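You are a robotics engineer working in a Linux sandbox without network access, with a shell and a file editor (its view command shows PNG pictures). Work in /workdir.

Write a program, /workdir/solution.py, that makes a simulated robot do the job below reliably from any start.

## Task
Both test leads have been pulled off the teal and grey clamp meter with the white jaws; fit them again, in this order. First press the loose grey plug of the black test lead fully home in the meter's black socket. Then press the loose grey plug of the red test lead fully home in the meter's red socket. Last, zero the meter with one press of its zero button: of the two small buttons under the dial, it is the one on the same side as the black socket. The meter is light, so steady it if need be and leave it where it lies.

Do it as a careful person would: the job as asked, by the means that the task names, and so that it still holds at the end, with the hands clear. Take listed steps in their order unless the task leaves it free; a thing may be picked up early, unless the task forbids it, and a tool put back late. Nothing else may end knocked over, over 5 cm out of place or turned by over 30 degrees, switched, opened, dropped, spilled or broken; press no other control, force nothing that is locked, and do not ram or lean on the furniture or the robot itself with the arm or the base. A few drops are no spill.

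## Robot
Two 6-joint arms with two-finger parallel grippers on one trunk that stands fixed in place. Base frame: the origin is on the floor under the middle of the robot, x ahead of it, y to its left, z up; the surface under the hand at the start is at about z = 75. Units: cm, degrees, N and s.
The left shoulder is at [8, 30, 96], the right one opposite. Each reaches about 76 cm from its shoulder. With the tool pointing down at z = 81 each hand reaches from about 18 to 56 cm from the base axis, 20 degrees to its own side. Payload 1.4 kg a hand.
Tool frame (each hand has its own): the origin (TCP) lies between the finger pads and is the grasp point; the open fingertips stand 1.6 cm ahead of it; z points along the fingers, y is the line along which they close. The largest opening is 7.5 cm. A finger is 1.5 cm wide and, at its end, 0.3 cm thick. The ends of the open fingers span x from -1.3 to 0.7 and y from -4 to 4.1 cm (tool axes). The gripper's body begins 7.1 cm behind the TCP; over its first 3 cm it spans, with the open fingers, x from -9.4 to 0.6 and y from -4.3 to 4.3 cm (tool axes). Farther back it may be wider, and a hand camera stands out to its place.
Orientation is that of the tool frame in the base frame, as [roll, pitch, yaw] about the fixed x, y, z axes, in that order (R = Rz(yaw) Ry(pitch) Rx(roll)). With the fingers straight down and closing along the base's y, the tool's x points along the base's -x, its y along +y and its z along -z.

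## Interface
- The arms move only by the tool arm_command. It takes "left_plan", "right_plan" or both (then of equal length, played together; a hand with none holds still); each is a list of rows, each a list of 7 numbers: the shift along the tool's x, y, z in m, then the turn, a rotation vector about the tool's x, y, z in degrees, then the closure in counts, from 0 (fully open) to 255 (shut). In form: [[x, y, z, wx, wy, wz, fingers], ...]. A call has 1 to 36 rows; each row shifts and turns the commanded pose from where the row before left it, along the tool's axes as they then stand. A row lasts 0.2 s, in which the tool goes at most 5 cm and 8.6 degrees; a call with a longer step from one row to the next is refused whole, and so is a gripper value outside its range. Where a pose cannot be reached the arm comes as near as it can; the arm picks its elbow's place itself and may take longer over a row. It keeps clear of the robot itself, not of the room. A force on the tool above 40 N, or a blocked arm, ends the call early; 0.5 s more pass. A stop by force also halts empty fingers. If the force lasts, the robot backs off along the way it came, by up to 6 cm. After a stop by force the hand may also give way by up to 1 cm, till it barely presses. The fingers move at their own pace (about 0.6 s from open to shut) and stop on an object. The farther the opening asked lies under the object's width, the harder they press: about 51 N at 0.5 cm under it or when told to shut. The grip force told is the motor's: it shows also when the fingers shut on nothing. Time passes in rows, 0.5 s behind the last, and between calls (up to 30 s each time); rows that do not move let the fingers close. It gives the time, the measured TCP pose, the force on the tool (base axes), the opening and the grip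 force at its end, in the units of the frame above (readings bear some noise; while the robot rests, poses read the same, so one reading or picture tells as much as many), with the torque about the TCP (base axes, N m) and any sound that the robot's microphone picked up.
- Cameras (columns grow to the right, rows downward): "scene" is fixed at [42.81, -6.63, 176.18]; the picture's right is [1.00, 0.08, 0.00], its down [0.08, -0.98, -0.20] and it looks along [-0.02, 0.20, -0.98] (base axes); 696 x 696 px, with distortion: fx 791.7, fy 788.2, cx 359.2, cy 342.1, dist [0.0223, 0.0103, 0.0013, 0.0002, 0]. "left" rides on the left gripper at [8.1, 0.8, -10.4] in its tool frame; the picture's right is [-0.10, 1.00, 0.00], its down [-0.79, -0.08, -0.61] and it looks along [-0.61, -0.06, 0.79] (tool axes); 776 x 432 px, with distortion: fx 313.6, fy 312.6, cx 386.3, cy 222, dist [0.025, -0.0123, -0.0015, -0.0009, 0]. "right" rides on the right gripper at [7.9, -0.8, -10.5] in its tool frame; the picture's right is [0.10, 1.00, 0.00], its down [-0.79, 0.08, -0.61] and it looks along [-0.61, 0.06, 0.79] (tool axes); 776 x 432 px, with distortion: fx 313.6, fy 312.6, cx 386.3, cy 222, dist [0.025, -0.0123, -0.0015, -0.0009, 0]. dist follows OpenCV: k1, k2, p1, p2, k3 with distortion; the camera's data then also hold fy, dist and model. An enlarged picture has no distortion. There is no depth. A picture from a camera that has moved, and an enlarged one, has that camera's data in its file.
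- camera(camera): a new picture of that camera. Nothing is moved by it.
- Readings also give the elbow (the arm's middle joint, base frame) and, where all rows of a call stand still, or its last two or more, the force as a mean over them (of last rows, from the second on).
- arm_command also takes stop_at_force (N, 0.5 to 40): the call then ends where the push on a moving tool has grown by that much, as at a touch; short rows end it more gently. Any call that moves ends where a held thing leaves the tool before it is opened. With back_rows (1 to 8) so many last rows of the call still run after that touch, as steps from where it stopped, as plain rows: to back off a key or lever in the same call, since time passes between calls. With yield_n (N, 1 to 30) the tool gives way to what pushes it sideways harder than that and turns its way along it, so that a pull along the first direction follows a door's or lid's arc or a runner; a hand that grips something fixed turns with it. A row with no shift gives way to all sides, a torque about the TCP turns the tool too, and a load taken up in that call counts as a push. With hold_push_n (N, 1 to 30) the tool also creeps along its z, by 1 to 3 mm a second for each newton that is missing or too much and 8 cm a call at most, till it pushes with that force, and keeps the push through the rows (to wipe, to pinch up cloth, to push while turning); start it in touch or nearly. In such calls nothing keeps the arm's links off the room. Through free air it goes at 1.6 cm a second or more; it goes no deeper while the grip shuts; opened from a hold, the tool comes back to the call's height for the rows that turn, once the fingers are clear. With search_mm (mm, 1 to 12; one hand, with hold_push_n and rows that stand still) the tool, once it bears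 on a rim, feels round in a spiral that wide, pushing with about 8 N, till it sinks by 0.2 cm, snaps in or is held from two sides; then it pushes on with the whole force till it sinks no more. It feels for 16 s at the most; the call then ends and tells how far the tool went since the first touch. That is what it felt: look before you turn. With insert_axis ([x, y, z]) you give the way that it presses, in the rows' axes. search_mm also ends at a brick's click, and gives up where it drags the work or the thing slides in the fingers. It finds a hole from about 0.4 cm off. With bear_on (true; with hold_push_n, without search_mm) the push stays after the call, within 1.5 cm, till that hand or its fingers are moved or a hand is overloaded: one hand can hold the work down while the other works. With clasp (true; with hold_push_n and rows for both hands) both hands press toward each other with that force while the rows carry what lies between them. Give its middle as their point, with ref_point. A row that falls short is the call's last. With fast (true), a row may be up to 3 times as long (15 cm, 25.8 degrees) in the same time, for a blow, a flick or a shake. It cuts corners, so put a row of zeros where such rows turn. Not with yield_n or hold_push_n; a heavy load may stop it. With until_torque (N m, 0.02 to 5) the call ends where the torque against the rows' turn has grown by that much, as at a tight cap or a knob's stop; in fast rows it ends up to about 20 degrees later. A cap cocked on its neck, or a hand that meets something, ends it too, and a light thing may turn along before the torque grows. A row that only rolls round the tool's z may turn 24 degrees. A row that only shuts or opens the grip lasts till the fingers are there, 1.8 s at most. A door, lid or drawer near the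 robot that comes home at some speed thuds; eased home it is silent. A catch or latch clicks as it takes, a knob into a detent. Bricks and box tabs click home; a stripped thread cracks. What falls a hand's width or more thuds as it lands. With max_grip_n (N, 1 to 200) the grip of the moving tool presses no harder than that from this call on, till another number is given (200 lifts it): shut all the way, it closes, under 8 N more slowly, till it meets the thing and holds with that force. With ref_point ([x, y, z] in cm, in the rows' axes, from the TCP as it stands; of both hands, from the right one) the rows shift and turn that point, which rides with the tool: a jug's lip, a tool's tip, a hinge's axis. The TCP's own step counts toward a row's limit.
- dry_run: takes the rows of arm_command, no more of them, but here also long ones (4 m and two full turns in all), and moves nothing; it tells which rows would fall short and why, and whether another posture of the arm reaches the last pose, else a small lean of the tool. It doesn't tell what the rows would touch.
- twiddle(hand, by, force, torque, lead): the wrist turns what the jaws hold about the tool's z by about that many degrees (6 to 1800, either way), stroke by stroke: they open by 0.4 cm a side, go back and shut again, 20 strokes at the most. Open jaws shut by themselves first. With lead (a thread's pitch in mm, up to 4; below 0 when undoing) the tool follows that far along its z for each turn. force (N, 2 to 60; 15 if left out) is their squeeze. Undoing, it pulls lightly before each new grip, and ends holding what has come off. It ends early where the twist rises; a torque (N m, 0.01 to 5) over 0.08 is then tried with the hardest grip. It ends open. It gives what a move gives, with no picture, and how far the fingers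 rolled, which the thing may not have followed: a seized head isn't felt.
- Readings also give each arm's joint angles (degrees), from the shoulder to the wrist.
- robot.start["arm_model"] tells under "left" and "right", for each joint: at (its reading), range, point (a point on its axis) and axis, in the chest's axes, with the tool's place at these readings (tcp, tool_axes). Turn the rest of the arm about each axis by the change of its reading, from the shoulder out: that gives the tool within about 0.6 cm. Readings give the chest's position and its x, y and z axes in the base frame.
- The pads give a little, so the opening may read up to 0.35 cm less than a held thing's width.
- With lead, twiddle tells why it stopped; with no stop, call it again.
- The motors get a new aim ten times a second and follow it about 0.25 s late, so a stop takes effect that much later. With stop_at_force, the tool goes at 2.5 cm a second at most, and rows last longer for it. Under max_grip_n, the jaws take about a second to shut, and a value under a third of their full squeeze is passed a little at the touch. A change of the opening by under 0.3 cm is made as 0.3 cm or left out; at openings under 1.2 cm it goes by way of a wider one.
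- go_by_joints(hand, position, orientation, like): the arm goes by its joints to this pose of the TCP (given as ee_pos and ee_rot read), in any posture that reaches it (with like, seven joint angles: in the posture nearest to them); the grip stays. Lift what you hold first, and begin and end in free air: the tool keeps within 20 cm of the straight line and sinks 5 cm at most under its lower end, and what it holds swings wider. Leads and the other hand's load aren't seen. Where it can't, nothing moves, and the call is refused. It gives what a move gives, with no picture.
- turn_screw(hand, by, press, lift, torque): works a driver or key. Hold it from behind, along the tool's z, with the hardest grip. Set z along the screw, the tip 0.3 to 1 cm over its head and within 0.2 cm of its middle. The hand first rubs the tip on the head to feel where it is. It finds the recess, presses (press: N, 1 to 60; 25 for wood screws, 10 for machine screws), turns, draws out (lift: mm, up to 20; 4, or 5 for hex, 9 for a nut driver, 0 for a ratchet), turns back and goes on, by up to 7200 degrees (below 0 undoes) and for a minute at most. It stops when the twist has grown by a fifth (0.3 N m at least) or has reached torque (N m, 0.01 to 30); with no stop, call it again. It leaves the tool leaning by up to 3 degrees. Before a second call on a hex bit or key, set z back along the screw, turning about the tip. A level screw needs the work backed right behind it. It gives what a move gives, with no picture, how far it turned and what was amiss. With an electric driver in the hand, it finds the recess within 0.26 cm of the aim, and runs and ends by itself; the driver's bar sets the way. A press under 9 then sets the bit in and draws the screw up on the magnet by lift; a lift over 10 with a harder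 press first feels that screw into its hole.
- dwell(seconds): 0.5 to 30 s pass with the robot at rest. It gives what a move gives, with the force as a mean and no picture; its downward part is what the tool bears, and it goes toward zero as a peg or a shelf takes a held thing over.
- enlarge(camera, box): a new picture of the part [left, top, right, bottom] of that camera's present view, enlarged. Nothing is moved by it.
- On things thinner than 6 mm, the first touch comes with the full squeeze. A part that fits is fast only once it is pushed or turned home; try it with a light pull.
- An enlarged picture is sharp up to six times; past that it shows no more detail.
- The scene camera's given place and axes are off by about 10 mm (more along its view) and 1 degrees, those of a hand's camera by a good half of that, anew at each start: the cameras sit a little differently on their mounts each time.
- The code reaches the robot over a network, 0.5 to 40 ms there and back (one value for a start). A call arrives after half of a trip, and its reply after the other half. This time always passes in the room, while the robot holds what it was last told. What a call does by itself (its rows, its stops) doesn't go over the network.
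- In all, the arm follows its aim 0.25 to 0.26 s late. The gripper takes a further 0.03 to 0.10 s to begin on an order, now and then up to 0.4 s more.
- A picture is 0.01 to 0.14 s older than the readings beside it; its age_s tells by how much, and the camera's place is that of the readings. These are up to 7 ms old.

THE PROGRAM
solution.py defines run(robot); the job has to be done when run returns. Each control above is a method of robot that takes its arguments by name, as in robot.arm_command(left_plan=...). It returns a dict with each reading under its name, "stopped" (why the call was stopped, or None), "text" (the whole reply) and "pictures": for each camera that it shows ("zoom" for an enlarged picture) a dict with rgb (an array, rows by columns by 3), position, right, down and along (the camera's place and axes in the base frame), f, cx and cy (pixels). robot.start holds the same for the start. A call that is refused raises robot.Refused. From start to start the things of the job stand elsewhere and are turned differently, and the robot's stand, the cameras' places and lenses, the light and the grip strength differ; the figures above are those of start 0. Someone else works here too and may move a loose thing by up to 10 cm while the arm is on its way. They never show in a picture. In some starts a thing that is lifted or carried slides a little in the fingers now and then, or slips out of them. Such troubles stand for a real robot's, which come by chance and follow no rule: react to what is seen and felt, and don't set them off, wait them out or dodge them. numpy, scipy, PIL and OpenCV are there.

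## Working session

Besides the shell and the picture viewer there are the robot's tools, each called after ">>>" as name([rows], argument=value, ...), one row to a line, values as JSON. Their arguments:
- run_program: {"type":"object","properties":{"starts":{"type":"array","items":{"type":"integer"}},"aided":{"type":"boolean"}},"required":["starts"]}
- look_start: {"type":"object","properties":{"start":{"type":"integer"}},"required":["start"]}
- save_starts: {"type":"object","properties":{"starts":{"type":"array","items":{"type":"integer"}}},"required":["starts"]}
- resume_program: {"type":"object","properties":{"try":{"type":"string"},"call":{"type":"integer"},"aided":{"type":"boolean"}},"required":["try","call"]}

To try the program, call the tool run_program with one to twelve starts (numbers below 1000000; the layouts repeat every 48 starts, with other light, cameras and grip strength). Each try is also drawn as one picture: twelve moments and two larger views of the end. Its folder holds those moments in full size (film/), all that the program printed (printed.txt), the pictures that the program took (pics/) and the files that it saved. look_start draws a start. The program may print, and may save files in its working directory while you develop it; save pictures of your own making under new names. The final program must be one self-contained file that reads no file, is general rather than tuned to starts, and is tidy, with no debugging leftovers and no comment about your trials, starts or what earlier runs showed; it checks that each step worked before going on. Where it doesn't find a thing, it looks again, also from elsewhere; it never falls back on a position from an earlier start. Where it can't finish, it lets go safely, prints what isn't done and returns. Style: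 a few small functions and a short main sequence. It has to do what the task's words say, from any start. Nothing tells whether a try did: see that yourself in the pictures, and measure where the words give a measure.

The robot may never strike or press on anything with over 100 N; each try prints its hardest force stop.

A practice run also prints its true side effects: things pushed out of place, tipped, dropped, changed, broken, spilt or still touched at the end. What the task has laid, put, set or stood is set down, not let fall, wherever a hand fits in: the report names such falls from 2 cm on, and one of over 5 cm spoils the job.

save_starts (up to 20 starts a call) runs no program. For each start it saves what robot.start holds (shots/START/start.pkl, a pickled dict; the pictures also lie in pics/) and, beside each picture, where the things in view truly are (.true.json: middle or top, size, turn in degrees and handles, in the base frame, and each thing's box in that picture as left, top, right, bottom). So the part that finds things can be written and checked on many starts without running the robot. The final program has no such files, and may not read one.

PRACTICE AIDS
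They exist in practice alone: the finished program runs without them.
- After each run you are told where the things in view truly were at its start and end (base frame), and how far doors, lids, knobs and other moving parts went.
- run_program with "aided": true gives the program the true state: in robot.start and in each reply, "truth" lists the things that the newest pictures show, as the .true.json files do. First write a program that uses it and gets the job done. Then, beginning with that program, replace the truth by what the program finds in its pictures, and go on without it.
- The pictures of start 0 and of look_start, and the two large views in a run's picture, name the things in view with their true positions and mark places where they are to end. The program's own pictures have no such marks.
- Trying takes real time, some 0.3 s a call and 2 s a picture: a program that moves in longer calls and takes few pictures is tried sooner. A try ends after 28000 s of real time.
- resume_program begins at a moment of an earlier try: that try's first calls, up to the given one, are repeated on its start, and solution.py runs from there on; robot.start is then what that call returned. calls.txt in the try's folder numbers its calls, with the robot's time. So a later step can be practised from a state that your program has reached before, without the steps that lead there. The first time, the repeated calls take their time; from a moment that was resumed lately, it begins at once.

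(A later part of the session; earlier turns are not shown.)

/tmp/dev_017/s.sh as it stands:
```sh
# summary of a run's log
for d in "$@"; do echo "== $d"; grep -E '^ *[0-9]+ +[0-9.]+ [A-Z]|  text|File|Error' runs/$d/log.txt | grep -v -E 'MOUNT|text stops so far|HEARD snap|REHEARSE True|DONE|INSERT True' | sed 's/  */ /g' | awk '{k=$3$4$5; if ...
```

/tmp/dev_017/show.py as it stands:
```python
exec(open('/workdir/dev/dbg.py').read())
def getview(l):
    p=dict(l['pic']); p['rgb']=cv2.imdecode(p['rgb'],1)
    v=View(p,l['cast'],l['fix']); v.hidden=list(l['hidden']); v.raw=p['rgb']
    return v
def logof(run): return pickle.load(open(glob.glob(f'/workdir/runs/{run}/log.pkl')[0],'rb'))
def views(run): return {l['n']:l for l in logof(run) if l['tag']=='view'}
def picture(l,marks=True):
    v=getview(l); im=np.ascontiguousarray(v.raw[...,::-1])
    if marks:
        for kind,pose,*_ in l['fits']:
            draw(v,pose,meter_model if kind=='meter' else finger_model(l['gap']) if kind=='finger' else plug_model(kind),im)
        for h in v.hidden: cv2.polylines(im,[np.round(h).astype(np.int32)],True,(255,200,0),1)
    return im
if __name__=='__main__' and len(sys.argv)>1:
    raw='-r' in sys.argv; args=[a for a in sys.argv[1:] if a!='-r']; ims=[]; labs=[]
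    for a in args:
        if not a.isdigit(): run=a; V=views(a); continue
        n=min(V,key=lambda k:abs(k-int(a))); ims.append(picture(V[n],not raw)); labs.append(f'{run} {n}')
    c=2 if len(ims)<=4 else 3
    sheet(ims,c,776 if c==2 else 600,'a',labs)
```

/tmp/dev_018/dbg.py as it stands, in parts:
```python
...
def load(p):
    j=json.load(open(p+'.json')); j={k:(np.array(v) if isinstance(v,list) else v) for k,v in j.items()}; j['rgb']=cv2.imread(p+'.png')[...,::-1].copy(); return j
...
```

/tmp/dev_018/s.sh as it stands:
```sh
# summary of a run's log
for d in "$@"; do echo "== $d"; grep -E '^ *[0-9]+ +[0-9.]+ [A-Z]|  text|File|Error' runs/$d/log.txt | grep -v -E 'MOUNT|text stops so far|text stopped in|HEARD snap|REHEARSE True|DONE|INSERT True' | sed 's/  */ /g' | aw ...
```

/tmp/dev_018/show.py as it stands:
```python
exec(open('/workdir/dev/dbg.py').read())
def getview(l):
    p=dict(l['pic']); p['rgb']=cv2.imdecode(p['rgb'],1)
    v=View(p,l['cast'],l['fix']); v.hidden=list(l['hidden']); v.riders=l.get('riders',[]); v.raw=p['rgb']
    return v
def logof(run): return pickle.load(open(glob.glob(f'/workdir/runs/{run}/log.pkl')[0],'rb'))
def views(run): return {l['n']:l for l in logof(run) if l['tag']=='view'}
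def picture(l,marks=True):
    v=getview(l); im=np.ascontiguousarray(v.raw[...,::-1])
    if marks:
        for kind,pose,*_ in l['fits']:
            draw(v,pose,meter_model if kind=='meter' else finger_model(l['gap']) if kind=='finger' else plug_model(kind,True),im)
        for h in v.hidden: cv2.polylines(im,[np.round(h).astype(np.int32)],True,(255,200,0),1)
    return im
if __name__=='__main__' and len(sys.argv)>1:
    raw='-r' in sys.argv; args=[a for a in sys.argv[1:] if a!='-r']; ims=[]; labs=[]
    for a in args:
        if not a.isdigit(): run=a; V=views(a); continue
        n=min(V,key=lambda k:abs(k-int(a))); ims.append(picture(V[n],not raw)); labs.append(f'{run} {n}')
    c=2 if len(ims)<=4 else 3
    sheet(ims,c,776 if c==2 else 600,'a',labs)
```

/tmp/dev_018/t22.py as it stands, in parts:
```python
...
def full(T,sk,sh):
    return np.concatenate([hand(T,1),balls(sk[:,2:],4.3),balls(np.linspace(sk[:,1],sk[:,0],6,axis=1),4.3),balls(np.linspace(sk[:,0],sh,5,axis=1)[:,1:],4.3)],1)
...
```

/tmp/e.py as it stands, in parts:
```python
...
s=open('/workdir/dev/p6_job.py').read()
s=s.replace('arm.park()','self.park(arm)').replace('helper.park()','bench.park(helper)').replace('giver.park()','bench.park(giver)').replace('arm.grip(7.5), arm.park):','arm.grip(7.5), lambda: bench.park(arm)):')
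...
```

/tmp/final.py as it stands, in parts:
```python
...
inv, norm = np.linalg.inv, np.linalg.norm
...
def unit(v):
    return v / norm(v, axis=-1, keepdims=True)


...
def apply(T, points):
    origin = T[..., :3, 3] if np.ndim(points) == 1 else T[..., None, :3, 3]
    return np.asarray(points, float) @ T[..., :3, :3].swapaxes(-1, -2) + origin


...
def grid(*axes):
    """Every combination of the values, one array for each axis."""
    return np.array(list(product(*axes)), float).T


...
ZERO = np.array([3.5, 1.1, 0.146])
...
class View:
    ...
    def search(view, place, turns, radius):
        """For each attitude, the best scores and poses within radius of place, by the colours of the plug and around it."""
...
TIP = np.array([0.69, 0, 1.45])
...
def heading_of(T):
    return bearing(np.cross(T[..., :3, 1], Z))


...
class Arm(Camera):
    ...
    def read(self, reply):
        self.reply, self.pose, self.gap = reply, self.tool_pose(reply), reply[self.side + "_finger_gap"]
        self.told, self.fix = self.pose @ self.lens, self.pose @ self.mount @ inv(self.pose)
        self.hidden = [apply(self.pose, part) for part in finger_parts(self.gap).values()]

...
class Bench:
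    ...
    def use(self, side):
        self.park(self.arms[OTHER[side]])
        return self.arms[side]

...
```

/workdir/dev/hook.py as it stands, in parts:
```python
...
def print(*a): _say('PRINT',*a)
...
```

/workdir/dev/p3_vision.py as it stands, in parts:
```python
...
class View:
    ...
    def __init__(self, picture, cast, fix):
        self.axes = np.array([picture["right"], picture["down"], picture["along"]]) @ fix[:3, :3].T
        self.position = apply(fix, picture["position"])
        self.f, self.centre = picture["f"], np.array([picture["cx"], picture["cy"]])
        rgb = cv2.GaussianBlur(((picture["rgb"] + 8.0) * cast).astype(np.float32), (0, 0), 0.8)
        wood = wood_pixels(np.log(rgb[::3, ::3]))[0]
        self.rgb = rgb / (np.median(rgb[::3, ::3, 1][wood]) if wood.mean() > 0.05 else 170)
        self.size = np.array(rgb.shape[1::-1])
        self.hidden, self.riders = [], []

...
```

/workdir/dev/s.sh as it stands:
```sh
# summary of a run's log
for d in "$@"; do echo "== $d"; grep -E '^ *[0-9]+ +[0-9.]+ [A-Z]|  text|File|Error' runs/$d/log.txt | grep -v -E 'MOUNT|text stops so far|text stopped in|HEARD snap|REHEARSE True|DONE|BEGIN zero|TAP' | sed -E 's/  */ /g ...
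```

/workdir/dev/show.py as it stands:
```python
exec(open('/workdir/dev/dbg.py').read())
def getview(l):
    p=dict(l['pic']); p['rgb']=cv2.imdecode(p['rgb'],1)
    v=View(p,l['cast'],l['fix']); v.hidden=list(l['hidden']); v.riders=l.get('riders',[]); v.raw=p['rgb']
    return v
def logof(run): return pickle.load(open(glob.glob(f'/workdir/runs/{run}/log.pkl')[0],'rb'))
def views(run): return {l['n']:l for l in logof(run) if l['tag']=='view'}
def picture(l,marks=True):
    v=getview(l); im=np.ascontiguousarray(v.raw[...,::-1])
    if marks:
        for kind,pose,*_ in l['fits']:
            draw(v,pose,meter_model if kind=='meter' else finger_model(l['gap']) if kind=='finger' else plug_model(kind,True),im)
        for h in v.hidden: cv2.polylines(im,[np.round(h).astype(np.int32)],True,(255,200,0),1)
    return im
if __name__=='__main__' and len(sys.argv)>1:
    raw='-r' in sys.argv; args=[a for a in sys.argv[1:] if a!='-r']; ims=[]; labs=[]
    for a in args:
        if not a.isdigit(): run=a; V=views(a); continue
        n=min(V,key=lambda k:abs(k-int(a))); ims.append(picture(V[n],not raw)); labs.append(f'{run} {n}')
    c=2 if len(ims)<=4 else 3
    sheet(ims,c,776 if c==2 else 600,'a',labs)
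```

```bash
cd /workdir; N=70 W=200 sh dev/s.sh 030_start{41,42,45} | sed -E 's/^[0-9]+ SURVEY /  S/' | tr '\n' '~' | sed 's/~  S/ S/g' | tr '~' '\n'
```

```text
== 030_start41
 S[59.56 -3.36 78.1 ] h177 
28 PLUG black [52.93 7.14 75.04] h-134 free 8 ease -63 lacks 20 
30 GRASP right seat [49.94 7.66 76.57] h-136 cost 10.7 flip 1 h44 t34 r1 right 0 | 37 TAKEN 0.98 | 39 BEGIN draw_lead
40 REHEARSE False left hand would fall short: row 12, 13, 14, 15 (row 12: the arm would meet the other arm; short by 7.2 cm and 4.0 degrees; no clear posture reaches the last pose from her
41 REHEARSE False left hand would fall short: row 12, 13, 14, 15 (row 12: the arm would meet the other arm; short by 7.2 cm and 4.0 degrees; no clear posture reaches the last pose from her
42 REHEARSE False left hand would fall short: row 12, 13, 14, 15 (row 12: the arm would meet the other arm; short by 7.2 cm and 4.0 degrees; no clear posture reaches the last pose from her
43 REHEARSE False left hand would fall short: row 12, 13, 14, 15 (row 12: the arm would meet the other arm; short by 7.2 cm and 4.0 degrees; no clear posture reaches the last pose from her
44 REHEARSE False left hand would fall short: row 12, 13, 14, 15 (row 12: the arm would meet the other arm; short by 7.2 cm and 4.0 degrees; no clear posture reaches the last pose from her
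45 REHEARSE False left hand would fall short: row 12, 13, 14, 15 (row 12: the arm would meet the other arm; short by 7.2 cm and 5.0 degrees; no clear posture reaches the last pose from her
46 REHEARSE False left hand would fall short: row 12, 13, 14, 15 (row 12: the arm would meet the other arm; short by 7.2 cm and 4.0 degrees; no clear posture reaches the last pose from her
47 REHEARSE False left hand would fall short: row 12, 13, 14, 15 (row 12: the arm would meet the other arm; short by 7.2 cm and 5.0 degrees; no clear posture reaches the last pose from her
48 REHEARSE False left hand would fall short: row 12, 13, 14, 15 (row 12: the arm would meet the other arm; short by 7.2 cm and 4.0 degrees; no clear posture reaches the last pose from her
49 REHEARSE False left hand would fall short: row 12, 13, 14, 15 (row 12: the arm would meet the other arm; short by 7.2 cm and 5.0 degrees; no clear posture reaches the last pose from her
50 REHEARSE False left hand would fall short: row 12, 13, 14, 15 (row 12: the arm would meet the other arm; short by 7.2 cm and 5.0 degrees; no clear posture reaches the last pose from her
51 REHEARSE False left hand would fall short: row 12, 13, 14, 15 (row 12: the arm would meet the other arm; short by 7.2 cm and 4.0 degrees; no clear posture reaches the last pose from her
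52 REHEARSE False left hand would fall short: row 12, 13, 14, 15 (row 12: the arm would meet the other arm; short by 7.2 cm and 5.0 degrees; no clear posture reaches the last pose from her
53 REHEARSE False left hand would fall short: row 12, 13, 14, 15 (row 12: the arm would meet the other arm; short by 7.2 cm and 4.0 degrees; no clear posture reaches the last pose from her
54 REHEARSE False left hand would fall short: row 12, 13, 14, 15 (row 12: the arm would meet the other arm; short by 7.2 cm and 5.0 degrees; no clear posture reaches the last pose from her
55 REHEARSE False left hand would fall short: row 12, 13, 14, 15 (row 12: the arm would meet the other arm; short by 7.2 cm and 4.0 degrees; no clear posture reaches the last pose from her
56 REHEARSE False left hand would fall short: row 12, 13, 14, 15 (row 12: the arm would meet the other arm; short by 7.2 cm and 5.0 degrees; no clear posture reaches the last pose from her
57 REHEARSE False left hand would fall short: row 12, 13, 14, 15 (row 12: the arm would meet the other arm; short by 7.2 cm and 4.0 degrees; no clear posture reaches the last pose from her
58 REHEARSE False left hand would fall short: row 12, 13, 14, 15 (row 12: the arm would meet the other arm; short by 7.2 cm and 5.0 degrees; no clear posture reaches the last pose from her
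59 REHEARSE False left hand would fall short: row 12, 13, 14, 15 (row 12: the arm would meet the other arm; short by 7.2 cm and 5.0 degrees; no clear posture reaches the last pose from her
60 REHEARSE False left hand would fall short: row 12, 13, 14, 15 (row 12: the arm would meet the other arm; short by 7.2 cm and 4.0 degrees; no clear posture reaches the last pose from her
61 REHEARSE False left hand would fall short: row 12, 13, 14, 15 (row 12: the arm would meet the other arm; short by 7.2 cm and 5.0 degrees; no clear posture reaches the last pose from her
62 REHEARSE False left hand would fall short: row 12, 13, 14, 15 (row 12: the arm would meet the other arm; short by 7.2 cm and 4.0 degrees; no clear posture reaches the last pose from her
63 REHEARSE False left hand would fall short: row 12, 13, 14, 15 (row 12: the arm would meet the other arm; short by 7.2 cm and 5.0 degrees; no clear posture reaches the last pose from her
63 PRINT AGAIN: the other hand has no room to steady the meter. | 63 BEGIN lay_down S[59.56 -3.32 78.1 ] h176 
86 PLUG black [46.58 9.78 75.54] h-128 free 8 ease -67 lacks 23 
88 GRASP left hand over [44.02 9.33 75.4 ] h-126 cost 21.9 flip 0 h-126 t5 r0 right 0 | 94 TAKEN 0.53 | 96 BEGIN draw_lead | 113 BEGIN hand_over | 124 TAKEN 0.98 | 132 CARRY yaw -174 sl0 h6 t33 r4 | 1 S[59.74 -3.13 78.1 ] h175 
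230 PLUG red [36.21 -7.07 75.35] h156 ease 28 
232 GRASP right lay down [33.74 -7.78 75.99] h153 cost 55.6 flip 1 h-27 t-0 r0 right 0 | 238 TAKEN 0.59
241 PRINT AGAIN: the plug has to be put down and taken anew. | 241 BEGIN lay_down S[59.74 -3.16 78.1 ] h175 
262 PLUG red [ 39.77 -14.87 75.16] h174 ease 26 
264 GRASP left seat [ 37.98 -15.36 74.89] h175 cost 24.9 flip 1 h-4 t46 r7 right 20 | 271 TAKEN 0.98 | 287 CARRY yaw -60 sl8 h-73 t45 r-2 | 323 PRESS 16 | 343 PRESS 16 | 347 PRESS 21
351 STOPPED stopped in row 23 (left hand): the arm was blocked; the commanded pose is now the measured one
351 PRINT AGAIN: the left arm has stopped in row 23 (left hand): the arm was blocked; the commanded pose is now the measured one. | 351 BEGIN lay_down S[59.73 -3.15 78.1 ] h175 
423 PLUG red [ 42.95 -14.42 76.21] h143 ease 41  CROSSED
425 GRASP left seat [ 41.75 -12.42 74.18] h148 cost 19.4 flip 1 h-32 t42 r0 right 0 | 432 TAKEN 1.01 | 439 CARRY yaw -54 sl0 h-66 t39 r-5
450 PRINT AGAIN: the meter is not where it was. | 450 BEGIN lay_down S[59.73 -3.15 78.1 ] h175 
475 PLUG red [42.56 5.8 75.03] h180 ease -12 
477 GRASP right seat [39.36 6.19 76.51] h176 cost 22.7 flip 1 h-4 t39 r7 right 0 | 483 TAKEN 0.98 | 490 CARRY yaw -6 sl0 h-13 t37 r5 | 506 PRESS 16 | 511 INSERT True S[59.74 -3.21 78.1 ] h175  | 529 HEARD click S[59.74 -3.21 78.1 ] h175  | 535 END
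== 030_start42
 S[51.27 -5.39 78.1 ] h90 
22 PLUG black [33.78 6.98 75.04] h140 ease 6 
24 GRASP right seat [36.39 6.98 75.19] h138 cost 1.5 flip 1 h-42 t27 r7 right 0 | 31 TAKEN 1.01 | 38 CARRY yaw 84 sl0 h-7 t22 r-0 | 51 PRESS 16 | 54 PRESS 21 | 59 INSERT True S[51.21 -5.38 78.1 ] h90 
73 PLUG red [ 30.74 -10.36 75.5 ] h118 ease 46 
75 GRASP right hand over [ 32.89 -10.8 75.82] h116 cost 32.8 flip 0 h116 t7 r0 right 0 | 87 TAKEN 0.55 | 90 BEGIN hand_over
92 STOPPED stopped in row 1 (right hand): the held thing left the tool; the commanded pose is now the measured one | 92 HEARD thud
92 PRINT AGAIN: the right arm has stopped in row 1 (right hand): the held thing left the tool; the commanded pose is now the measured one. S[51.21 -5.38 78.1 ] h90 
162 PRINT AGAIN: the red plug is not to be seen. S[51.21 -5.38 78.1 ] h90 
227 PRINT AGAIN: the red plug is not to be seen. S[51.21 -5.38 78.1 ] h90 
292 PRINT AGAIN: the red plug is not to be seen. S[51.21 -5.38 78.1 ] h90 
357 PRINT AGAIN: the red plug is not to be seen. S[51.21 -5.38 78.1 ] h90 
422 PRINT AGAIN: the red plug is not to be seen. S[51.21 -5.38 78.1 ] h90 
464 LATE
== 030_start45
 S[54. -7.5 78.1] h93 
22 PLUG black [32.4 -8.69 75.02] h10 ease -139 
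24 GRASP right seat [34.01 -8.7 75.08] h10 cost 32.5 flip 0 h10 t28 r-1 right 0 | 31 TAKEN 0.99 | 38 CARRY yaw -120 sl0 h-24 t27 r-1 | 54 PRESS 16 | 59 INSERT True S[54.07 -7.46 78.1 ] h94 
73 PLUG red [ 46.45 -17.16 75.02] h-87 ease -67 
75 GRASP right lay down [ 48.01 -17.19 75.17] h-86 cost 45.1 flip 0 h-86 t4 r-1 right 0 | 81 TAKEN 0.96
84 PRINT AGAIN: the plug has to be put down and taken anew. | 84 BEGIN lay_down S[54.07 -7.47 78.1 ] h94 
108 PLUG red [ 39.86 -18.08 75.01] h-93 ease -65 
110 GRASP right lay down [ 41.63 -17.76 74.37] h-94 cost 45.0 flip 1 h86 t9 r-1 right 0 | 116 TAKEN 0.99
119 PRINT AGAIN: the plug has to be put down and taken anew. | 119 BEGIN lay_down S[54.07 -7.47 78.1 ] h94 
166 PLUG red [ 46.44 -16.67 74.8 ] h-92 ease -66 
168 GRASP right lay down [ 45.25 -13.58 74.82] h-88 cost 51.4 flip 1 h92 t44 r-0 right 10 | 174 TAKEN 0.99
177 PRINT AGAIN: the plug has to be put down and taken anew. | 177 BEGIN lay_down S[54.07 -7.47 78.1 ] h94 
200 PLUG red [34.72 -8.09 75.08] h-58 ease -80 
202 GRASP left lay down [35.54 -9.61 75.76] h-60 cost 45.2 flip 0 h-59 t12 r-7 right 0 | 208 TAKEN 0.96
211 PRINT AGAIN: the plug has to be put down and taken anew. | 211 BEGIN lay_down S[54.07 -7.47 78.1 ] h94 
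234 PLUG red [40.48 -4.23 75.07] h-64 ease -96 
236 GRASP left lay down [41.97 -5.92 75.9 ] h-65 cost 49.7 flip 0 h-65 t39 r-2 right 0 | 242 TAKEN 0.96
245 PRINT AGAIN: the plug has to be put down and taken anew. | 245 BEGIN lay_down S[54.07 -7.47 78.1 ] h94 
267 PLUG red [40.8 -4.19 75.06] h-75 ease -86 
269 GRASP right lay down [42.85 -3.96 75.64] h-74 cost 53.9 flip 1 h106 t13 r2 right 0 | 275 TAKEN 0.96
278 PRINT AGAIN: the plug has to be put down and taken anew. | 278 BEGIN lay_down S[54.07 -7.46 78.1 ] h94 
300 PLUG red [40.77 0.89 75.06] h-85 ease -36 
302 GRASP left lay down [42.25 -0.52 75.42] h-87 cost 54.4 flip 0 h-87 t2 r-1 right 0 | 310 TAKEN 0.96
313 PRINT AGAIN: the plug has to be put down and taken anew. | 313 BEGIN lay_down S[54.07 -7.46 78.1 ] h94 
338 PLUG red [32.42 4.35 75.54] h-93 ease -30 
340 GRASP left lay down [33.76 3.08 76.04] h-95 cost 55.4 flip 0 h-95 t16 r-0 right 0
360 PRINT AGAIN: the hand does not come to its place. S[54.07 -7.46 78.1 ] h94 
376 PLUG red [32.42 4.35 75.54] h-93 ease -31 
382 GRASP right lay down [34.39 4.9 75.44] h-93 cost 61.2 flip 1 h87 t4 r-0 right 0 | 390 TAKEN 0.54
393 PRINT AGAIN: the plug has to be put down and taken anew. | 393 BEGIN lay_down S[54.08 -7.51 78.1 ] h93 
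415 PLUG red [38.4 3.79 75.79] h-151 ease 20 
417 GRASP left lay down [39.88 2.59 76.44] h-154 cost 50.0 flip 1 h28 t13 r-10 right 0 | 423 TAKEN 0.58
425 PRINT AGAIN: the plug has turned in the fingers. | 425 BEGIN lay_down S[54.08 -7.51 78.1 ] h93 
446 PLUG red [35.56 -0.19 75.52] h-129 ease 9 
452 GRASP left lay down [36.7 -1.36 76.03] h-131 cost 58.6 flip 1 h49 t-6 r0 right 0 | 460 TAKEN 0.58
463 PRINT AGAIN: the plug has to be put down and taken anew. | 463 BEGIN lay_down
466 LATE
```

```bash
cd /workdir; grep -h "" runs/030_start42/log.txt | sed -n '/^ 8[5-9] \|^ 9[0-3] /p' | sed -E 's/  */ /g' | cut -c1-150; echo; sed -n '/^15[5-9] \|^160 \|^27[1-4] /p' runs/028_start28/log.txt | sed -E 's/  */ /g' | cut -c1-150; echo; sed -n '/^28[0-9] \|^29[0-5] /p' runs/030_start47/log.txt | sed -E 's/  */ /g' | cut -c1-130; grep -E "INSERT|CARRY|SURVEY|PRESS|PRINT" runs/030_start44/log.txt | cut -c1-100 | sed -n 4,16p
```

```text
 85 117.8 fit right red [ 32.92 -10.7 75.48] z[-0.89 -0.43 0.14] h116 0.96 127 moved [-0.08 -0. -0.04] 0
 85 117.8 nudge [-0.11 -0.03 -2.45]
 86 120.5 move r 10 [30.61 -8.4 76.7 ] h116 t10 r-7 lag [-0.22 -0.2 -0.7 ] F [-0.3 -0.5 5. ] gap 1.96 lee13
 87 121.8 move r 3 [30.55 -8.41 76.62] h116 t10 r-7 lag [-0.16 -0.19 -0.62] F [-0.6 -0.9 3.6] gap 0.55 lee13
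 87 121.8 TAKEN 0.55
 88 123.0 move r 3 [29.54 -7.87 78.95] h116 t9 r-6 lag [0.33 0.35 0.37] F [-1.6 -3.4 -2.3] gap 0.55 lee11
 89 123.0 fit right red [ 31.83 -10.18 77.79] z[-0.89 -0.44 0.11] h116 0.79 76 moved [-0.1 -0.04 0.04] 2
 90 124.4 move r 4 [28.98 -6.34 83.3 ] h116 t9 r-6 lag [0.16 0.34 0.5 ] F [ 0.6 0.1 -2.4] gap 0.72 lee12
 90 124.4 BEGIN hand_over
 91 124.4 REHEARSE True every row is in reach
 92 125.8 STOPPED stopped in row 1 (right hand): the held thing left the tool; the commanded pose is now the measured one
 92 125.8 HEARD thud
 92 125.8 text stopped in row 1 (right hand): the held thing left the tool; the commanded pose is now the measured one
 92 125.8 PRINT Starting this step again: the right arm has stopped in row 1 (right hand): the held thing left the tool; the commanded pose is now the
 93 126.9 move l 3 [25. 44.94 93.82] h35 t15 r-0 lag [0. 0.06 0.18] F [ 0.5 0.3 -0.3] gap 7.5 lee15

155 311.5 move r 3 [36.81 8.42 77.54] h-12 t14 r30 lag [ 0.19 0.4 -0.27] F [-2.1 -3.4 1.4] gap 0.55 lee16
155 311.5 TAKEN 0.55
156 312.6 move r 3 [37.74 8.09 79.55] h-12 t14 r29 lag [0.41 0.42 0.92] F [-0.3 0.4 -1.6] gap 0.55 lee20
157 312.6 fit right red [34.87 8.4 77.85] z[0.18 0.84 0.51] h-15 0.92 73 moved [-0.04 -0.01 -0.02] 1
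158 314.2 move r 4 [39.36 7.68 83.92] h-12 t14 r29 lag [0.41 0.41 1.03] F [ 0.3 -0.3 -3.3] gap 0.74 lee29
158 314.2 BEGIN hand_over
159 314.2 REHEARSE True every row is in reach
160 316.1 STOPPED stopped in row 1 (right hand): the held thing left the tool; the commanded pose is now the measured one
160 316.1 text stopped in row 1 (right hand): the held thing left the tool; the commanded pose is now the measured one
160 316.1 PRINT Starting this step again: the right arm has stopped in row 1 (right hand): the held thing left the tool; the commanded pose is now the
271 562.0 move r 3 [ 43.85 -15.94 76.82] h77 t23 r-1 lag [-0.26 0.04 -0.46] F [-1.6 -0.1 1.5] gap 0.47 lee56
271 562.0 TAKEN 0.47
272 563.1 move r 3 [ 43.32 -16.91 79.14] h77 t23 r-0 lag [-0.01 -0.15 0.42] F [ 3.1 1.1 -1.6] gap 0.47 lee55
273 563.1 fit right red [ 43.06 -13.54 78.1 ] z[ 0.96 -0.22 -0.15] h-103 0.70 13 moved [ 0.01 -0.04 -0.04] 1
274 564.9 STOPPED stopped in row 4 (right hand): the held thing left the tool; the commanded pose is now the measured one
274 564.9 text stopped in row 4 (right hand): the held thing left the tool; the commanded pose is now the measured one
274 564.9 PRINT Starting this step again: the right arm has stopped in row 4 (right hand): the held thing left the tool; the commanded pose is now the

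280 289.9 fit scene meter [56.75 -8.71 79.08] z[0.01 0.13 0.99] h3 0.79 349 moved [-0.33 0.08 0.98] 1
280 289.9 SURVEY [57.05 -8.79 78.1 ] z[0.01 0.13 0.99] h3 ['black', 'red'] False
280 289.9 BEGIN zero_meter
281 295.7 move r 19 [59.99 -7.76 86.67] h87 t26 r-22 lag [-0.03 0.31 -0.52] F [-2.8 -1.5 1.1] gap 0.0 lee16
282 295.7 fit right meter [58.35 -6.71 78.79] z[-0.01 0.09 1. ] h3 0.78 292 moved [-0.14 0.18 0.21] 0
282 295.7 settle [ 1.17 2.61 -2.85] 1.2
283 300.1 move r 9 [61.14 -5.02 83.74] h88 t26 r-21 lag [-0.05 0.19 -0.43] F [-2.1 -0.6 0.3] gap 0.0 lee9
284 300.1 fit right meter [58.28 -6.74 78.76] z[-0.01 0.08 1. ] h2 0.70 211 moved [-0.07 -0.03 -0.03] 1
284 300.1 nudge [-0. -0.44 -2.41]
285 302.0 move r 6 [61.23 -5.27 81.8 ] h88 t25 r-22 lag [-0.21 0.01 -0.93] F [ 0.4 -0.8 1.4] gap 0.0 lee12
286 302.0 fit right meter [58.29 -6.82 78.72] z[-0.01 0.08 1. ] h2 0.69 191 moved [ 0.01 -0.08 -0.04] 0
286 302.0 nudge [-0.1 -0.26 -0.51]
287 303.3 move r 3 [61.14 -5.48 81.15] h88 t25 r-22 lag [-0.22 -0.02 -0.8 ] F [-0.3 -0.4 1.4] gap 0.0 lee12
288 303.3 fit right meter [58.29 -6.81 78.73] z[-0.01 0.07 1. ] h2 0.66 183 moved [0. 0.01 0.01] 0
288 303.3 TAP
288 303.3 nudge [ 0. -0.04 -0.3 ]
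289 304.4 move r 2 [61.13 -5.49 80.75] h88 t24 r-22 lag [-0.21 -0.04 -0.7 ] F [1.4 0. 1.9] gap 0.0 lee13
290 305.1 move r 1 [61.14 -5.53 80.76] h88 t24 r-22 lag [-0.25 -0.01 -0.81] F [1. 0.4 1.4] gap 0.0 lee13
291 305.8 move r 1 [61.02 -5.54 80.53] h88 t24 r-22 lag [-0.15 -0.01 -0.68] F [1.6 1.1 0.5] gap 0.0 lee13
292 306.6 move r 1 [61.03 -5.55 80.49] h88 t24 r-22 lag [-0.19 -0.02 -0.74] F [1.5 0. 2.1] gap 0.0 lee13
293 307.3 HEARD click
293 307.3 move r 1 [61.05 -5.62 80.45] h88 t25 r-22 lag [-0.24 0.04 -0.81] F [-11.8 -5. 1.9] gap 0.0 lee13
294 308.0 move r 1 [62.2 -5.13 87.18] h86 t26 r-28 lag [0.19 0.09 0.48] F [-1.2 -0.7 -2. ] gap 0.0 lee13
294 308.0 DONE zero_meter
295 309.8 move r 6 [62.33 -4.96 91.67] h86 t26 r-27 lag [0.01 0.38 0.97] F [ 5.4 0.9 -0.8] gap 0.0 lee7
 56  81.3 SURVEY [57.04 -7.6  78.1 ] z[0.02 0.02 1.  ] h87 [] False
112 180.0 CARRY yaw -48 sl0 h39 t32 r-1
122 195.7 PRESS 16
171 240.9 INSERT False
175 243.9 CARRY yaw -18 sl0 h65 t34 r-2
207 282.4 PRESS 16
223 300.8 PRESS 16
228 305.8 INSERT True
233 315.0 SURVEY [54.12 -7.76 78.1 ] z[0.01 0.02 1.  ] h82 ['black'] False
257 341.4 CARRY yaw 174 sl4 h76 t28 r-2
270 358.1 PRESS 16
275 362.1 INSERT True
279 369.3 SURVEY [54.21 -7.76 78.1 ] z[0.01 0.02 1.  ] h82 ['black', 'red'] False
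```

```bash
cd /workdir; python3 dev/show.py 030_start42 85 89 030_start47 285 297 030_start45 73 300
```

```text
(no output)
```

View /workdir/viz/a.png

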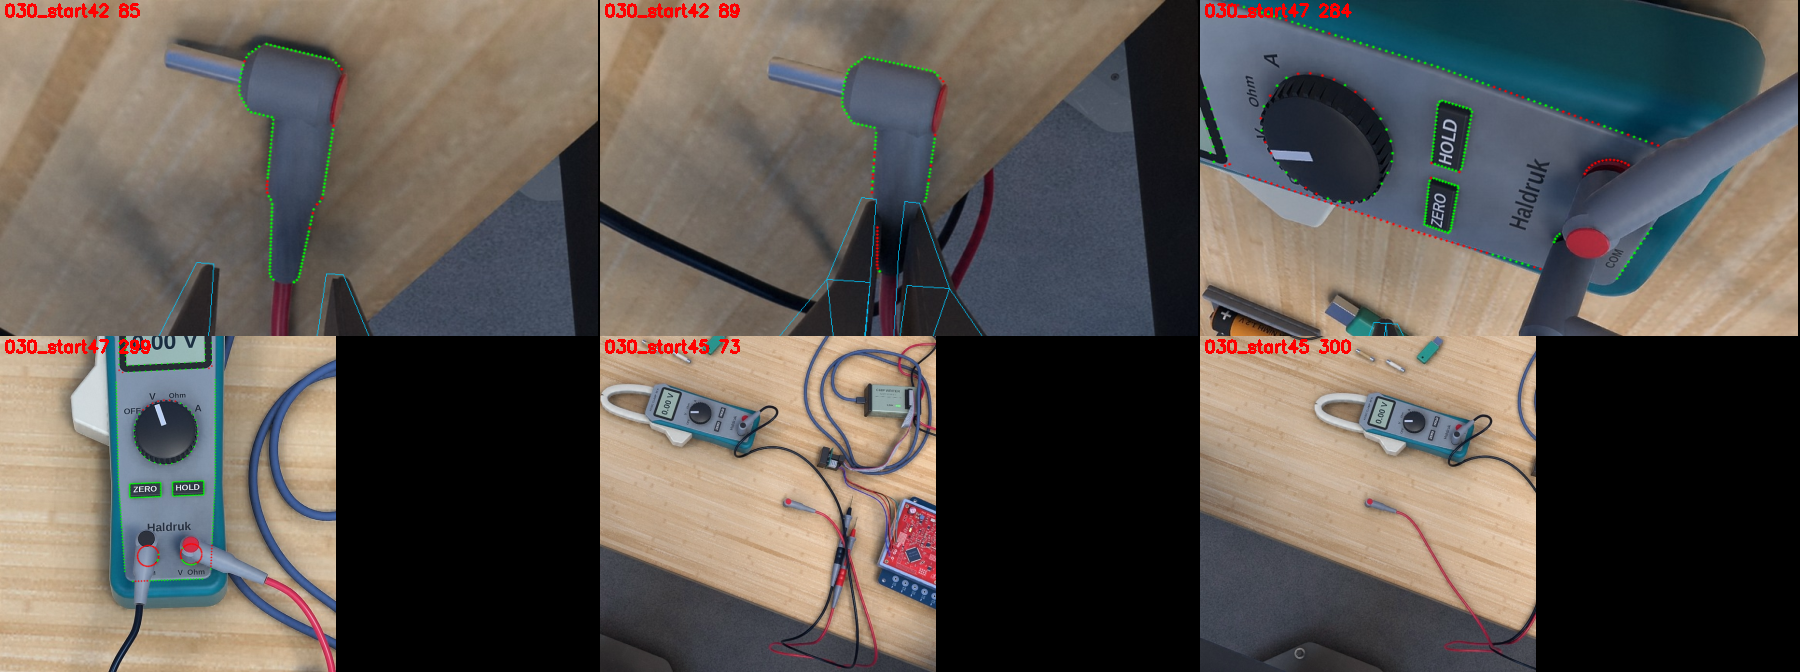

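```bash
cd /workdir; python3 - <<'E'
import glob,re
n=0;nt=0
for f in sorted(glob.glob('runs/0[123]*/log.txt')):
    T=open(f).read().split('\n')
    for i,l in enumerate(T):
        m=re.search(r'TAKEN ([\d.]+)',l)
        if not m: continue
        g0=float(m[1]); side=re.search(r'move (\w)',T[i-1]); 
        if not side: continue
        side=side[1]; n+=1; nt+=g0<0.8; gs=[]; end=''
        for x in T[i+1:]:
            if re.search('TAKEN|INSERT|snap|SURVEY|lay_down|PRESS',x): break
            if 'left the tool' in x: end='LEFT'; break
            k=re.search(r'move '+side+r' .* gap ([\d.]+)',x)
            if k: gs.append(float(k[1]))
        gs=[g for g in gs if g<1.2]
        if end or gs and max(abs(g-g0) for g in gs)>0.05: print(f[5:16],l.split()[0],g0,gs[:8],end)
print(n,nt)
E
grep -E "fit right meter" runs/030_start47/log.txt | tail -3 | cut -c1-120; ls runs/030_start47; tail -12 runs/030_start47/calls.txt | cut -c1-150
```

```text
015_start13 145 1.03 [1.03, 1.02, 1.02, 1.03, 1.02, 1.02, 1.02, 1.02] 
015_start7/ 30 0.99 [1.05, 0.99, 0.99, 0.99, 0.99, 0.99, 0.99, 0.99] 
018_start18 120 0.99 [0.99, 1.07] 
018_start5/ 30 1.01 [1.08, 0.97] 
022_start17 121 0.55 [0.55, 0.56] LEFT
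028_start28 155 0.55 [0.55, 0.74] LEFT
028_start28 271 0.47 [0.47] LEFT
028_start29 75 0.99 [1.05, 0.99, 0.99, 0.99, 0.99, 0.99, 0.99, 0.99] 
028_start29 216 0.99 [0.99, 1.12] 
028_start29 291 0.53 [0.53] LEFT
030_start42 87 0.55 [0.55, 0.72] LEFT
194 31
284 300.1  fit right meter [58.28 -6.74 78.76] z[-0.01  0.08  1.  ] h2 0.70 211 moved [-0.07 -0.03 -0.03] 1
286 302.0  fit right meter [58.29 -6.82 78.72] z[-0.01  0.08  1.  ] h2 0.69 191 moved [ 0.01 -0.08 -0.04] 0
288 303.3  fit right meter [58.29 -6.81 78.73] z[-0.01  0.07  1.  ] h2 0.66 183 moved [0.   0.01 0.01] 0
calls.txt
film
film.png
log.pkl
log.txt
pics
printed.txt
solution.py
288 303.3 s enlarge
289 304.4 s arm_command
290 305.1 s arm_command
291 305.8 s arm_command
292 306.6 s arm_command
293 307.3 s arm_command
294 308.0 s arm_command
295 309.8 s arm_command
296 310.7 s arm_command
297 312.8 s arm_command
298 317.2 s arm_command
299 317.3 s enlarge
```

```bash
cd /workdir; cat > dev/t41.py <<'E'
# tap traces
exec(open('/workdir/dev/dbg.py').read())
import re
for d in sorted(sum((glob.glob(f'/workdir/runs/{a}*') for a in sys.argv[1:]),[])):
    T=open(d+'/log.txt').read().split('\n'); L=pickle.load(open(d+'/log.pkl','rb'))
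    for i,l in enumerate(T):
        if l.endswith(' TAP'):
            n0=int(l.split()[0]); M=[f for v in L if v['tag']=='view' and v['n']<=n0 for f in v['fits'] if f[0]=='meter'][-1][1]
            j=next(k for k in range(i,len(T)) if 'DONE' in T[k] or 'PRINT' in T[k] or 'LATE' in T[k])
            n1=int(T[j].split()[0]); mv=[v for v in L if v['tag']=='move' and n0<v['n']<n1]
            heard=[(int(x.split()[0])-n0,x.count('click')) for x in T[i:j+3] if 'HEARD' in x]
            P=np.array([apply(inv(M),apply(v['pose'],TIP))-ZERO for v in mv]); R=inv(M)@mv[0]['pose']
            print(d[-11:],mv[0]['side'][0],f'h{heading_of(R):.0f} t{np.degrees(np.arcsin(-R[2,0])):.0f} r{np.degrees(np.arcsin(R[2,1])):.0f}',heard,'z',' '.join(f'{z*100:.0f}' for z in P[-12:,2]),'xy',P[max(-4,-len(P)),:2],P[-1,:2])
E
python3 dev/t41.py 030; ls runs/030_start47/film; python3 dev/show.py 030_start47 286 288
```

```text
030_start36 l h134 t10 r12 [(5, 1)] z 86 55 42 11 14 xy [-0.06  0.03] [0.03 0.11]
030_start37 r h94 t10 r-13 [(10, 1)] z 79 41 36 14 12 13 13 11 10 6 xy [-0.11 -0.11] [-0.11 -0.11]
030_start38 r h-95 t9 r0 [(9, 1)] z 69 44 32 34 25 19 15 15 8 xy [0.04 0.04] [0.04 0.07]
030_start39 l h-108 t17 r1 [(10, 1)] z 48 46 47 30 26 13 11 11 9 9 xy [0.28 0.02] [0.28 0.  ]
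030_start40 r h75 t15 r-23 [(10, 1)] z 26 12 3 -2 -2 -4 -3 -4 -4 -13 xy [-0.23 -0.05] [-0.24 -0.1 ]
030_start41 r h122 t10 r12 [(6, 1)] z 52 37 32 18 17 7 xy [0.01 0.04] [0.08 0.11]
030_start43 r h94 t9 r-13 [(8, 1)] z 59 27 26 27 19 20 16 9 xy [0.04 0.02] [0.06 0.02]
030_start44 l h160 t10 r23 [(10, 1)] z 62 46 47 40 39 30 17 14 14 7 xy [ 0.03 -0.08] [ 0.01 -0.08]
030_start46 l h-84 t24 r1 [(8, 1)] z 56 50 21 17 17 15 15 5 xy [-0.06  0.04] [-0.01  0.04]
030_start47 r h84 t29 r-21 [(5, 1)] z 45 46 23 19 14 xy [-0.  0.] [-0.1  -0.06]
00_0s.png
01_17s.png
02_41s.png
03_57s.png
04_74s.png
05_99s.png
06_119s.png
07_153s.png
08_186s.png
09_224s.png
10_279s.png
11_317s.png
```

View /workdir/viz/a.png

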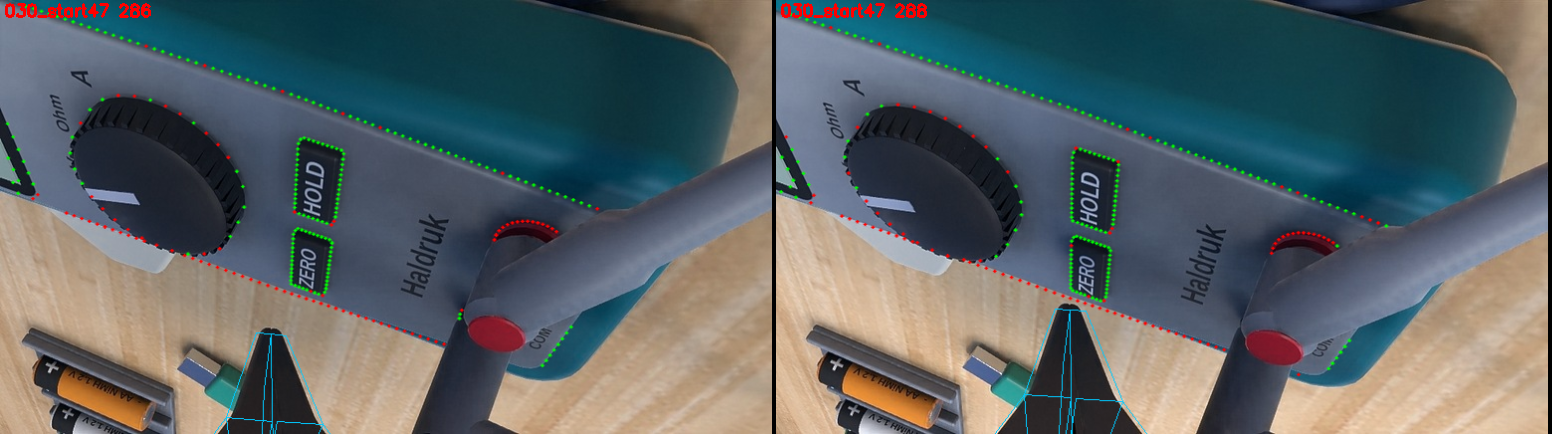

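```bash
cd /workdir; f(){ awk -v a=$2 -v b=$3 '$1>=a && $1<=b' runs/030_start$1/log.txt | grep -E "nudge|settle|base|PRESS|move|STOP|HEARD" | sed -E 's/  */ /g; s/^ ?([0-9]+) [0-9.]+ /\1 /; s/\[ /[/g; s/ \]/]/g' | awk '/move/{printf " %s", $NF; next} /base/{$1="";printf "%s\n",$0; next} {printf "%s",$0}' ; echo; }; echo 47; f 47 38 103; echo 41; f 41 316 351; echo 43; f 43 42 90
```

```text
47
 038 settle [2.27 -0.16 -2.68] 3.7 lee15 0 0 base [0.28 -0.56 2.31]
41 settle [-0.41 0.5 -0.3] 0.5 lee15 0 0 base [-0.07 -0. 1.95]
44 nudge [-0.03 -0.1 -1.04] lee16 0 0 base [-0.08 0.04 1.31]
47 nudge [0. -0.19 -1.54] lee18 1 1 base [0.21 0.03 0.25]
 lee1751 settle [-0.57 0.1 1.72] 1.4 lee15 1 0 base [-0.8 -0.26 2.75]
54 nudge [0.35 0.16 -0.54] lee15 0 0 base [-0.59 -0.18 2.49]
57 nudge [0.16 -0.01 -1.41] lee16 0 0 base [-0.29 0.11 1.47]
60 nudge [-0.15 -0.21 -0.38] lee16 0 0 base [-0.49 -0.15 0.58]
63 settle [0.02 0.19 1.63] 0.8 lee16 0 0 base [-0.46 -0.26 2.29]
66 nudge [0.03 0.09 -1.22] lee17 0 0 base [-0.28 -0.01 1.4]
69 nudge [-0.13 -0.19 -1.46] lee18 1 0 0 base [0.24 0.03 0.23]
 lee1773 settle [-0.61 0.07 1.78] 1.6 lee15 1 1 0 base [-0.89 -0.28 3.46]
76 nudge [0.46 0.12 -1.25] lee15 0 1 0 base [-0.55 -0.12 2.22]
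79 nudge [0.13 -0.05 -1.14] lee16 0 0 0 base [-0.4 0.06 1.25]
82 nudge [-0.03 -0.15 -0.17] lee16 0 1 0 base [-0.38 -0.05 0.97]
85 nudge [-0.04 -0.12 -1.03] lee17 1 0 base [-0.13 0.05 0.04]
 lee1689 settle [0.6 0.4 1.94] 1.8 lee14 1 1 0 base [0.04 -0.05 3.77]
92 nudge [-0.1 -0.09 -1.73] lee16 1 1 0 base [0.01 -0.01 2.08]
95 nudge [-0.07 -0.1 -1.18] lee18 0 1 0 base [-0.11 0.06 1.]
98 nudge [0.06 -0.16 -1.24] lee18 1 0 base [0.25 0.03 0.22]
 lee17 lee12
41
 1 0 0 0 0 base [-0.03 -0.14 1.]
318 nudge [-0.16 0. -1.26] lee15 1 2 0 0 0 base [-0.17 -0.1 0.23]
 lee15323 PRESS 16 0 1 0 0 0 base [0.07 -0.57 0.5]
 lee15327 settle [0.41 -0.45 1.] 1.2 lee12 2 1 0 base [-0.36 0.07 3.92]
330 settle [-0.62 0.57 -1.74] 2.7 lee12 1 3 0 1 1 base [0.12 -0.49 2.46]
334 nudge [-0.17 -0.02 -1.47] lee13 1 1 5 0 0 0 base [0.08 -0.4 1.09]
338 nudge [-0.18 0.06 -1.25] lee14 2 3 9 0 0 0 base [0.05 -0.42 0.35]
 lee14343 PRESS 16 2 6 0 0 0 0 base [0.03 -0.44 0.38]
 lee15347 PRESS 21 1 5 6 0 0 0 base [0.14 -0.39 0.39]
351 STOPPED stopped in row 23 (left hand): the arm was blocked; the commanded pose is now the measured one
43
 042 settle [0.98 -1.96 -2.65] 4.9 lee15 0 1 base [-0.19 -0.36 2.38]
45 nudge [0.02 0.47 -0.36] lee15 0 0 base [-0.31 -0.06 1.8]
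48 nudge [0.22 0.18 -0.89] lee16 0 0 base [-0.02 0.11 1.2]
51 nudge [-0. -0.1 -1.44] lee17 4 5 0 base [0.16 -0.15 0.29]
 lee1555 settle [-0.31 0.32 1.67] 0.8 lee17 2 6 1 base [-0.11 0.11 3.23]
58 nudge [-0.14 0.18 -1.02] lee19 1 0 0 base [-0.28 0.51 2.17]
61 nudge [0.12 -0.17 -1.08] lee19 0 0 0 base [-0.13 0.32 1.19]
64 nudge [-0.06 -0.03 -1.26] lee20 1 1 0 base [0.14 -0.16 0.24]
 lee1868 settle [-0.43 0.49 1.64] 1.2 lee18 1 0 0 base [-0.62 0.72 3.35]
71 nudge [0.49 -0.29 -1.08] lee18 0 0 0 base [-0.16 0.29 2.53]
74 nudge [-0.04 -0.02 -1.45] lee19 0 0 0 base [-0.1 0.27 1.08]
77 nudge [-0.14 0.08 -0.01] lee20 1 0 base [-0.16 0.14 0.59]
80 settle [-0.17 0.3 1.62] 1.7 lee19 1 0 0 base [-0.33 0.66 2.55]
83 nudge [0.21 -0.32 -1.45] lee19 0 0 0 base [-0.19 0.49 1.13]
86 nudge [0.03 -0.17 -1.19] lee19 1 0 base [-0.08 0.13 -0.01]
 lee1990 PRESS 16
```

```bash
cd /workdir; cat > dev/t46.py <<'E'
# touch-downs: where the plug is seen, split along / across the line of sight, and what came of it
exec(open('/workdir/dev/dbg.py').read())
import re
rows=[]
for d in sorted(sum((glob.glob(f'/workdir/runs/{a}*') for a in sys.argv[1:]),[])):
    if not __import__('os').path.exists(d+'/log.txt'): continue
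    T=open(d+'/log.txt').read().split('\n'); L=pickle.load(open(d+'/log.pkl','rb')); V={v['n']:v for v in L if v['tag']=='view'}
    for i,l in enumerate(T):
        if ' base ' not in l: continue
        b=np.array(re.search(r'\[(.*)\]',l)[1].split(),float); n=int(l.split()[0])
        nxt=' '.join(T[i+1:i+4])
        pressed='PRESS' in nxt and 'nudge' not in nxt.split('PRESS')[0] and 'settle' not in nxt.split('PRESS')[0]
        rose=(not pressed) and ' move ' in T[i+1] and 'PRESS' not in ' '.join(T[i-4:i])
        if not (pressed or rose): continue
        v=V[n]; M=[f for f in v['fits'] if f[0]=='meter'][-1][1]; eye=apply(inv(M),apply(v['fix'],np.array(v['pic']['position']))); s=unit(eye); h=unit(s[:2])
        out='snap' if pressed and 'snap' in nxt else 'fail' if pressed else 'skip'
        rows.append((out,d[-11:].strip('/'),n,b[:2]@h,b[0]*h[1]-b[1]*h[0],b[2],s[2],re.search(r'PRESS (\d+)',nxt)[1] if pressed else ''))
import matplotlib; matplotlib.use('Agg'); import matplotlib.pyplot as P
f,a=P.subplots(1,3,figsize=(15,5))
for o,c in (('snap','g'),('fail','r'),('skip','b')):
    R=np.array([r[3:7] for r in rows if r[0]==o and r[7] in('','16')]); print(o,len(R))
    a[0].plot(R[:,0],R[:,1],c+'.'); a[1].plot(R[:,0],R[:,2],c+'.'); a[2].plot(R[:,3],R[:,2],c+'.')
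for x,t in zip(a,('along vs across','along vs z','sight z vs z')): x.set_title(t); x.grid()
P.tight_layout(); P.savefig('/workdir/viz/a.png',dpi=80)
print([(r[1][-7:],r[7]) for r in rows if r[0]=='snap' and r[7]!='16'])
E
python3 dev/t46.py 022 024 028 030
```

```text
Traceback (most recent call last):
  File "/workdir/dev/t46.py", line 18, in <module>
    import matplotlib; matplotlib.use('Agg'); import matplotlib.pyplot as P
    ^^^^^^^^^^^^^^^^^
ModuleNotFoundError: No module named 'matplotlib'
```

View /workdir/viz/a.png

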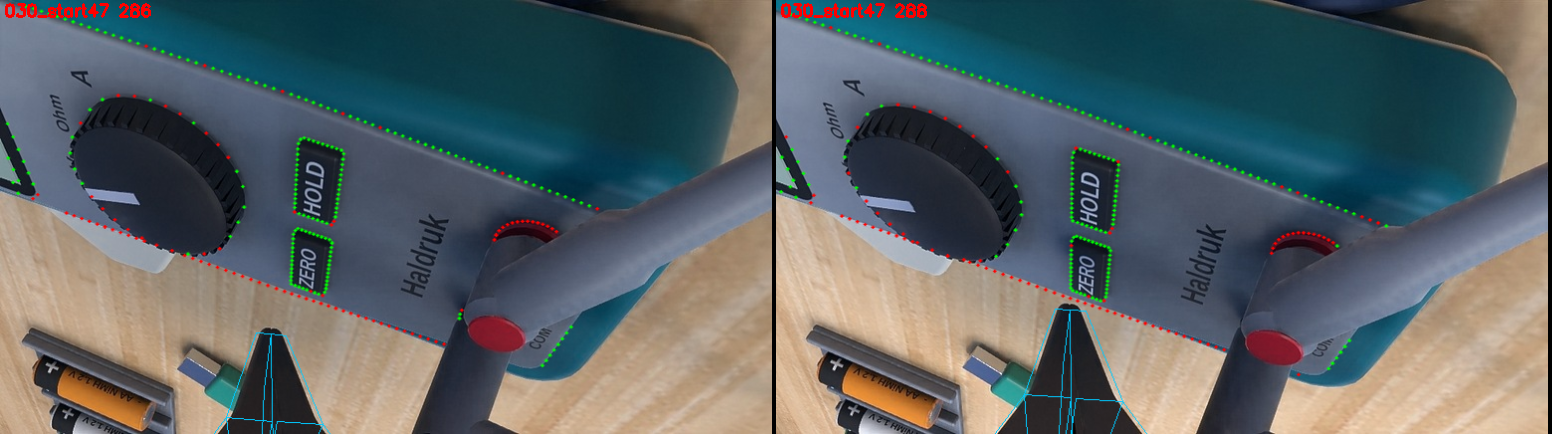

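```bash
cd /workdir; python3 - <<'E'
s=open('dev/t46.py').read()
i=s.index('import matplotlib'); j=s.index('print([(r[1]')
s=s[:i]+'''im=np.full((400,1200,3),255,np.uint8)
def px(k,x,y): return (int(400*k+200+x*300),int((200 if k==0 else 300)-y*300))
for k in range(3):
    for t in np.arange(-.6,.9,.2):
        c=(0,0,0) if abs(t)<.01 else (215,215,215)
        if t<.61: cv2.line(im,px(k,t,-1),px(k,t,1),c)
        cv2.line(im,px(k,-.6,t),px(k,.6,t),c)
for o,c in (('snap',(0,160,0)),('fail',(0,0,255)),('skip',(255,0,0))):
    R=np.array([r[3:7] for r in rows if r[0]==o and r[7] in('','16')]); print(o,len(R))
    for a,b,z,s in R:
        for k,(x,y) in enumerate(((a,b),(a,z),(s-.5,z))): cv2.circle(im,px(k,x,y),3,c,-1)
cv2.imwrite('/workdir/viz/a.png',im)
'''+s[j:]
open('dev/t46.py','w').write(s)
E
python3 dev/t46.py 022 024 028 030
```

```text
snap 52
fail 17
skip 29
[('start17', '21'), ('start20', '21'), ('start25', '21'), ('start35', '21'), ('start35', '21'), ('start42', '21'), ('start43', '21'), ('start46', '21')]
```

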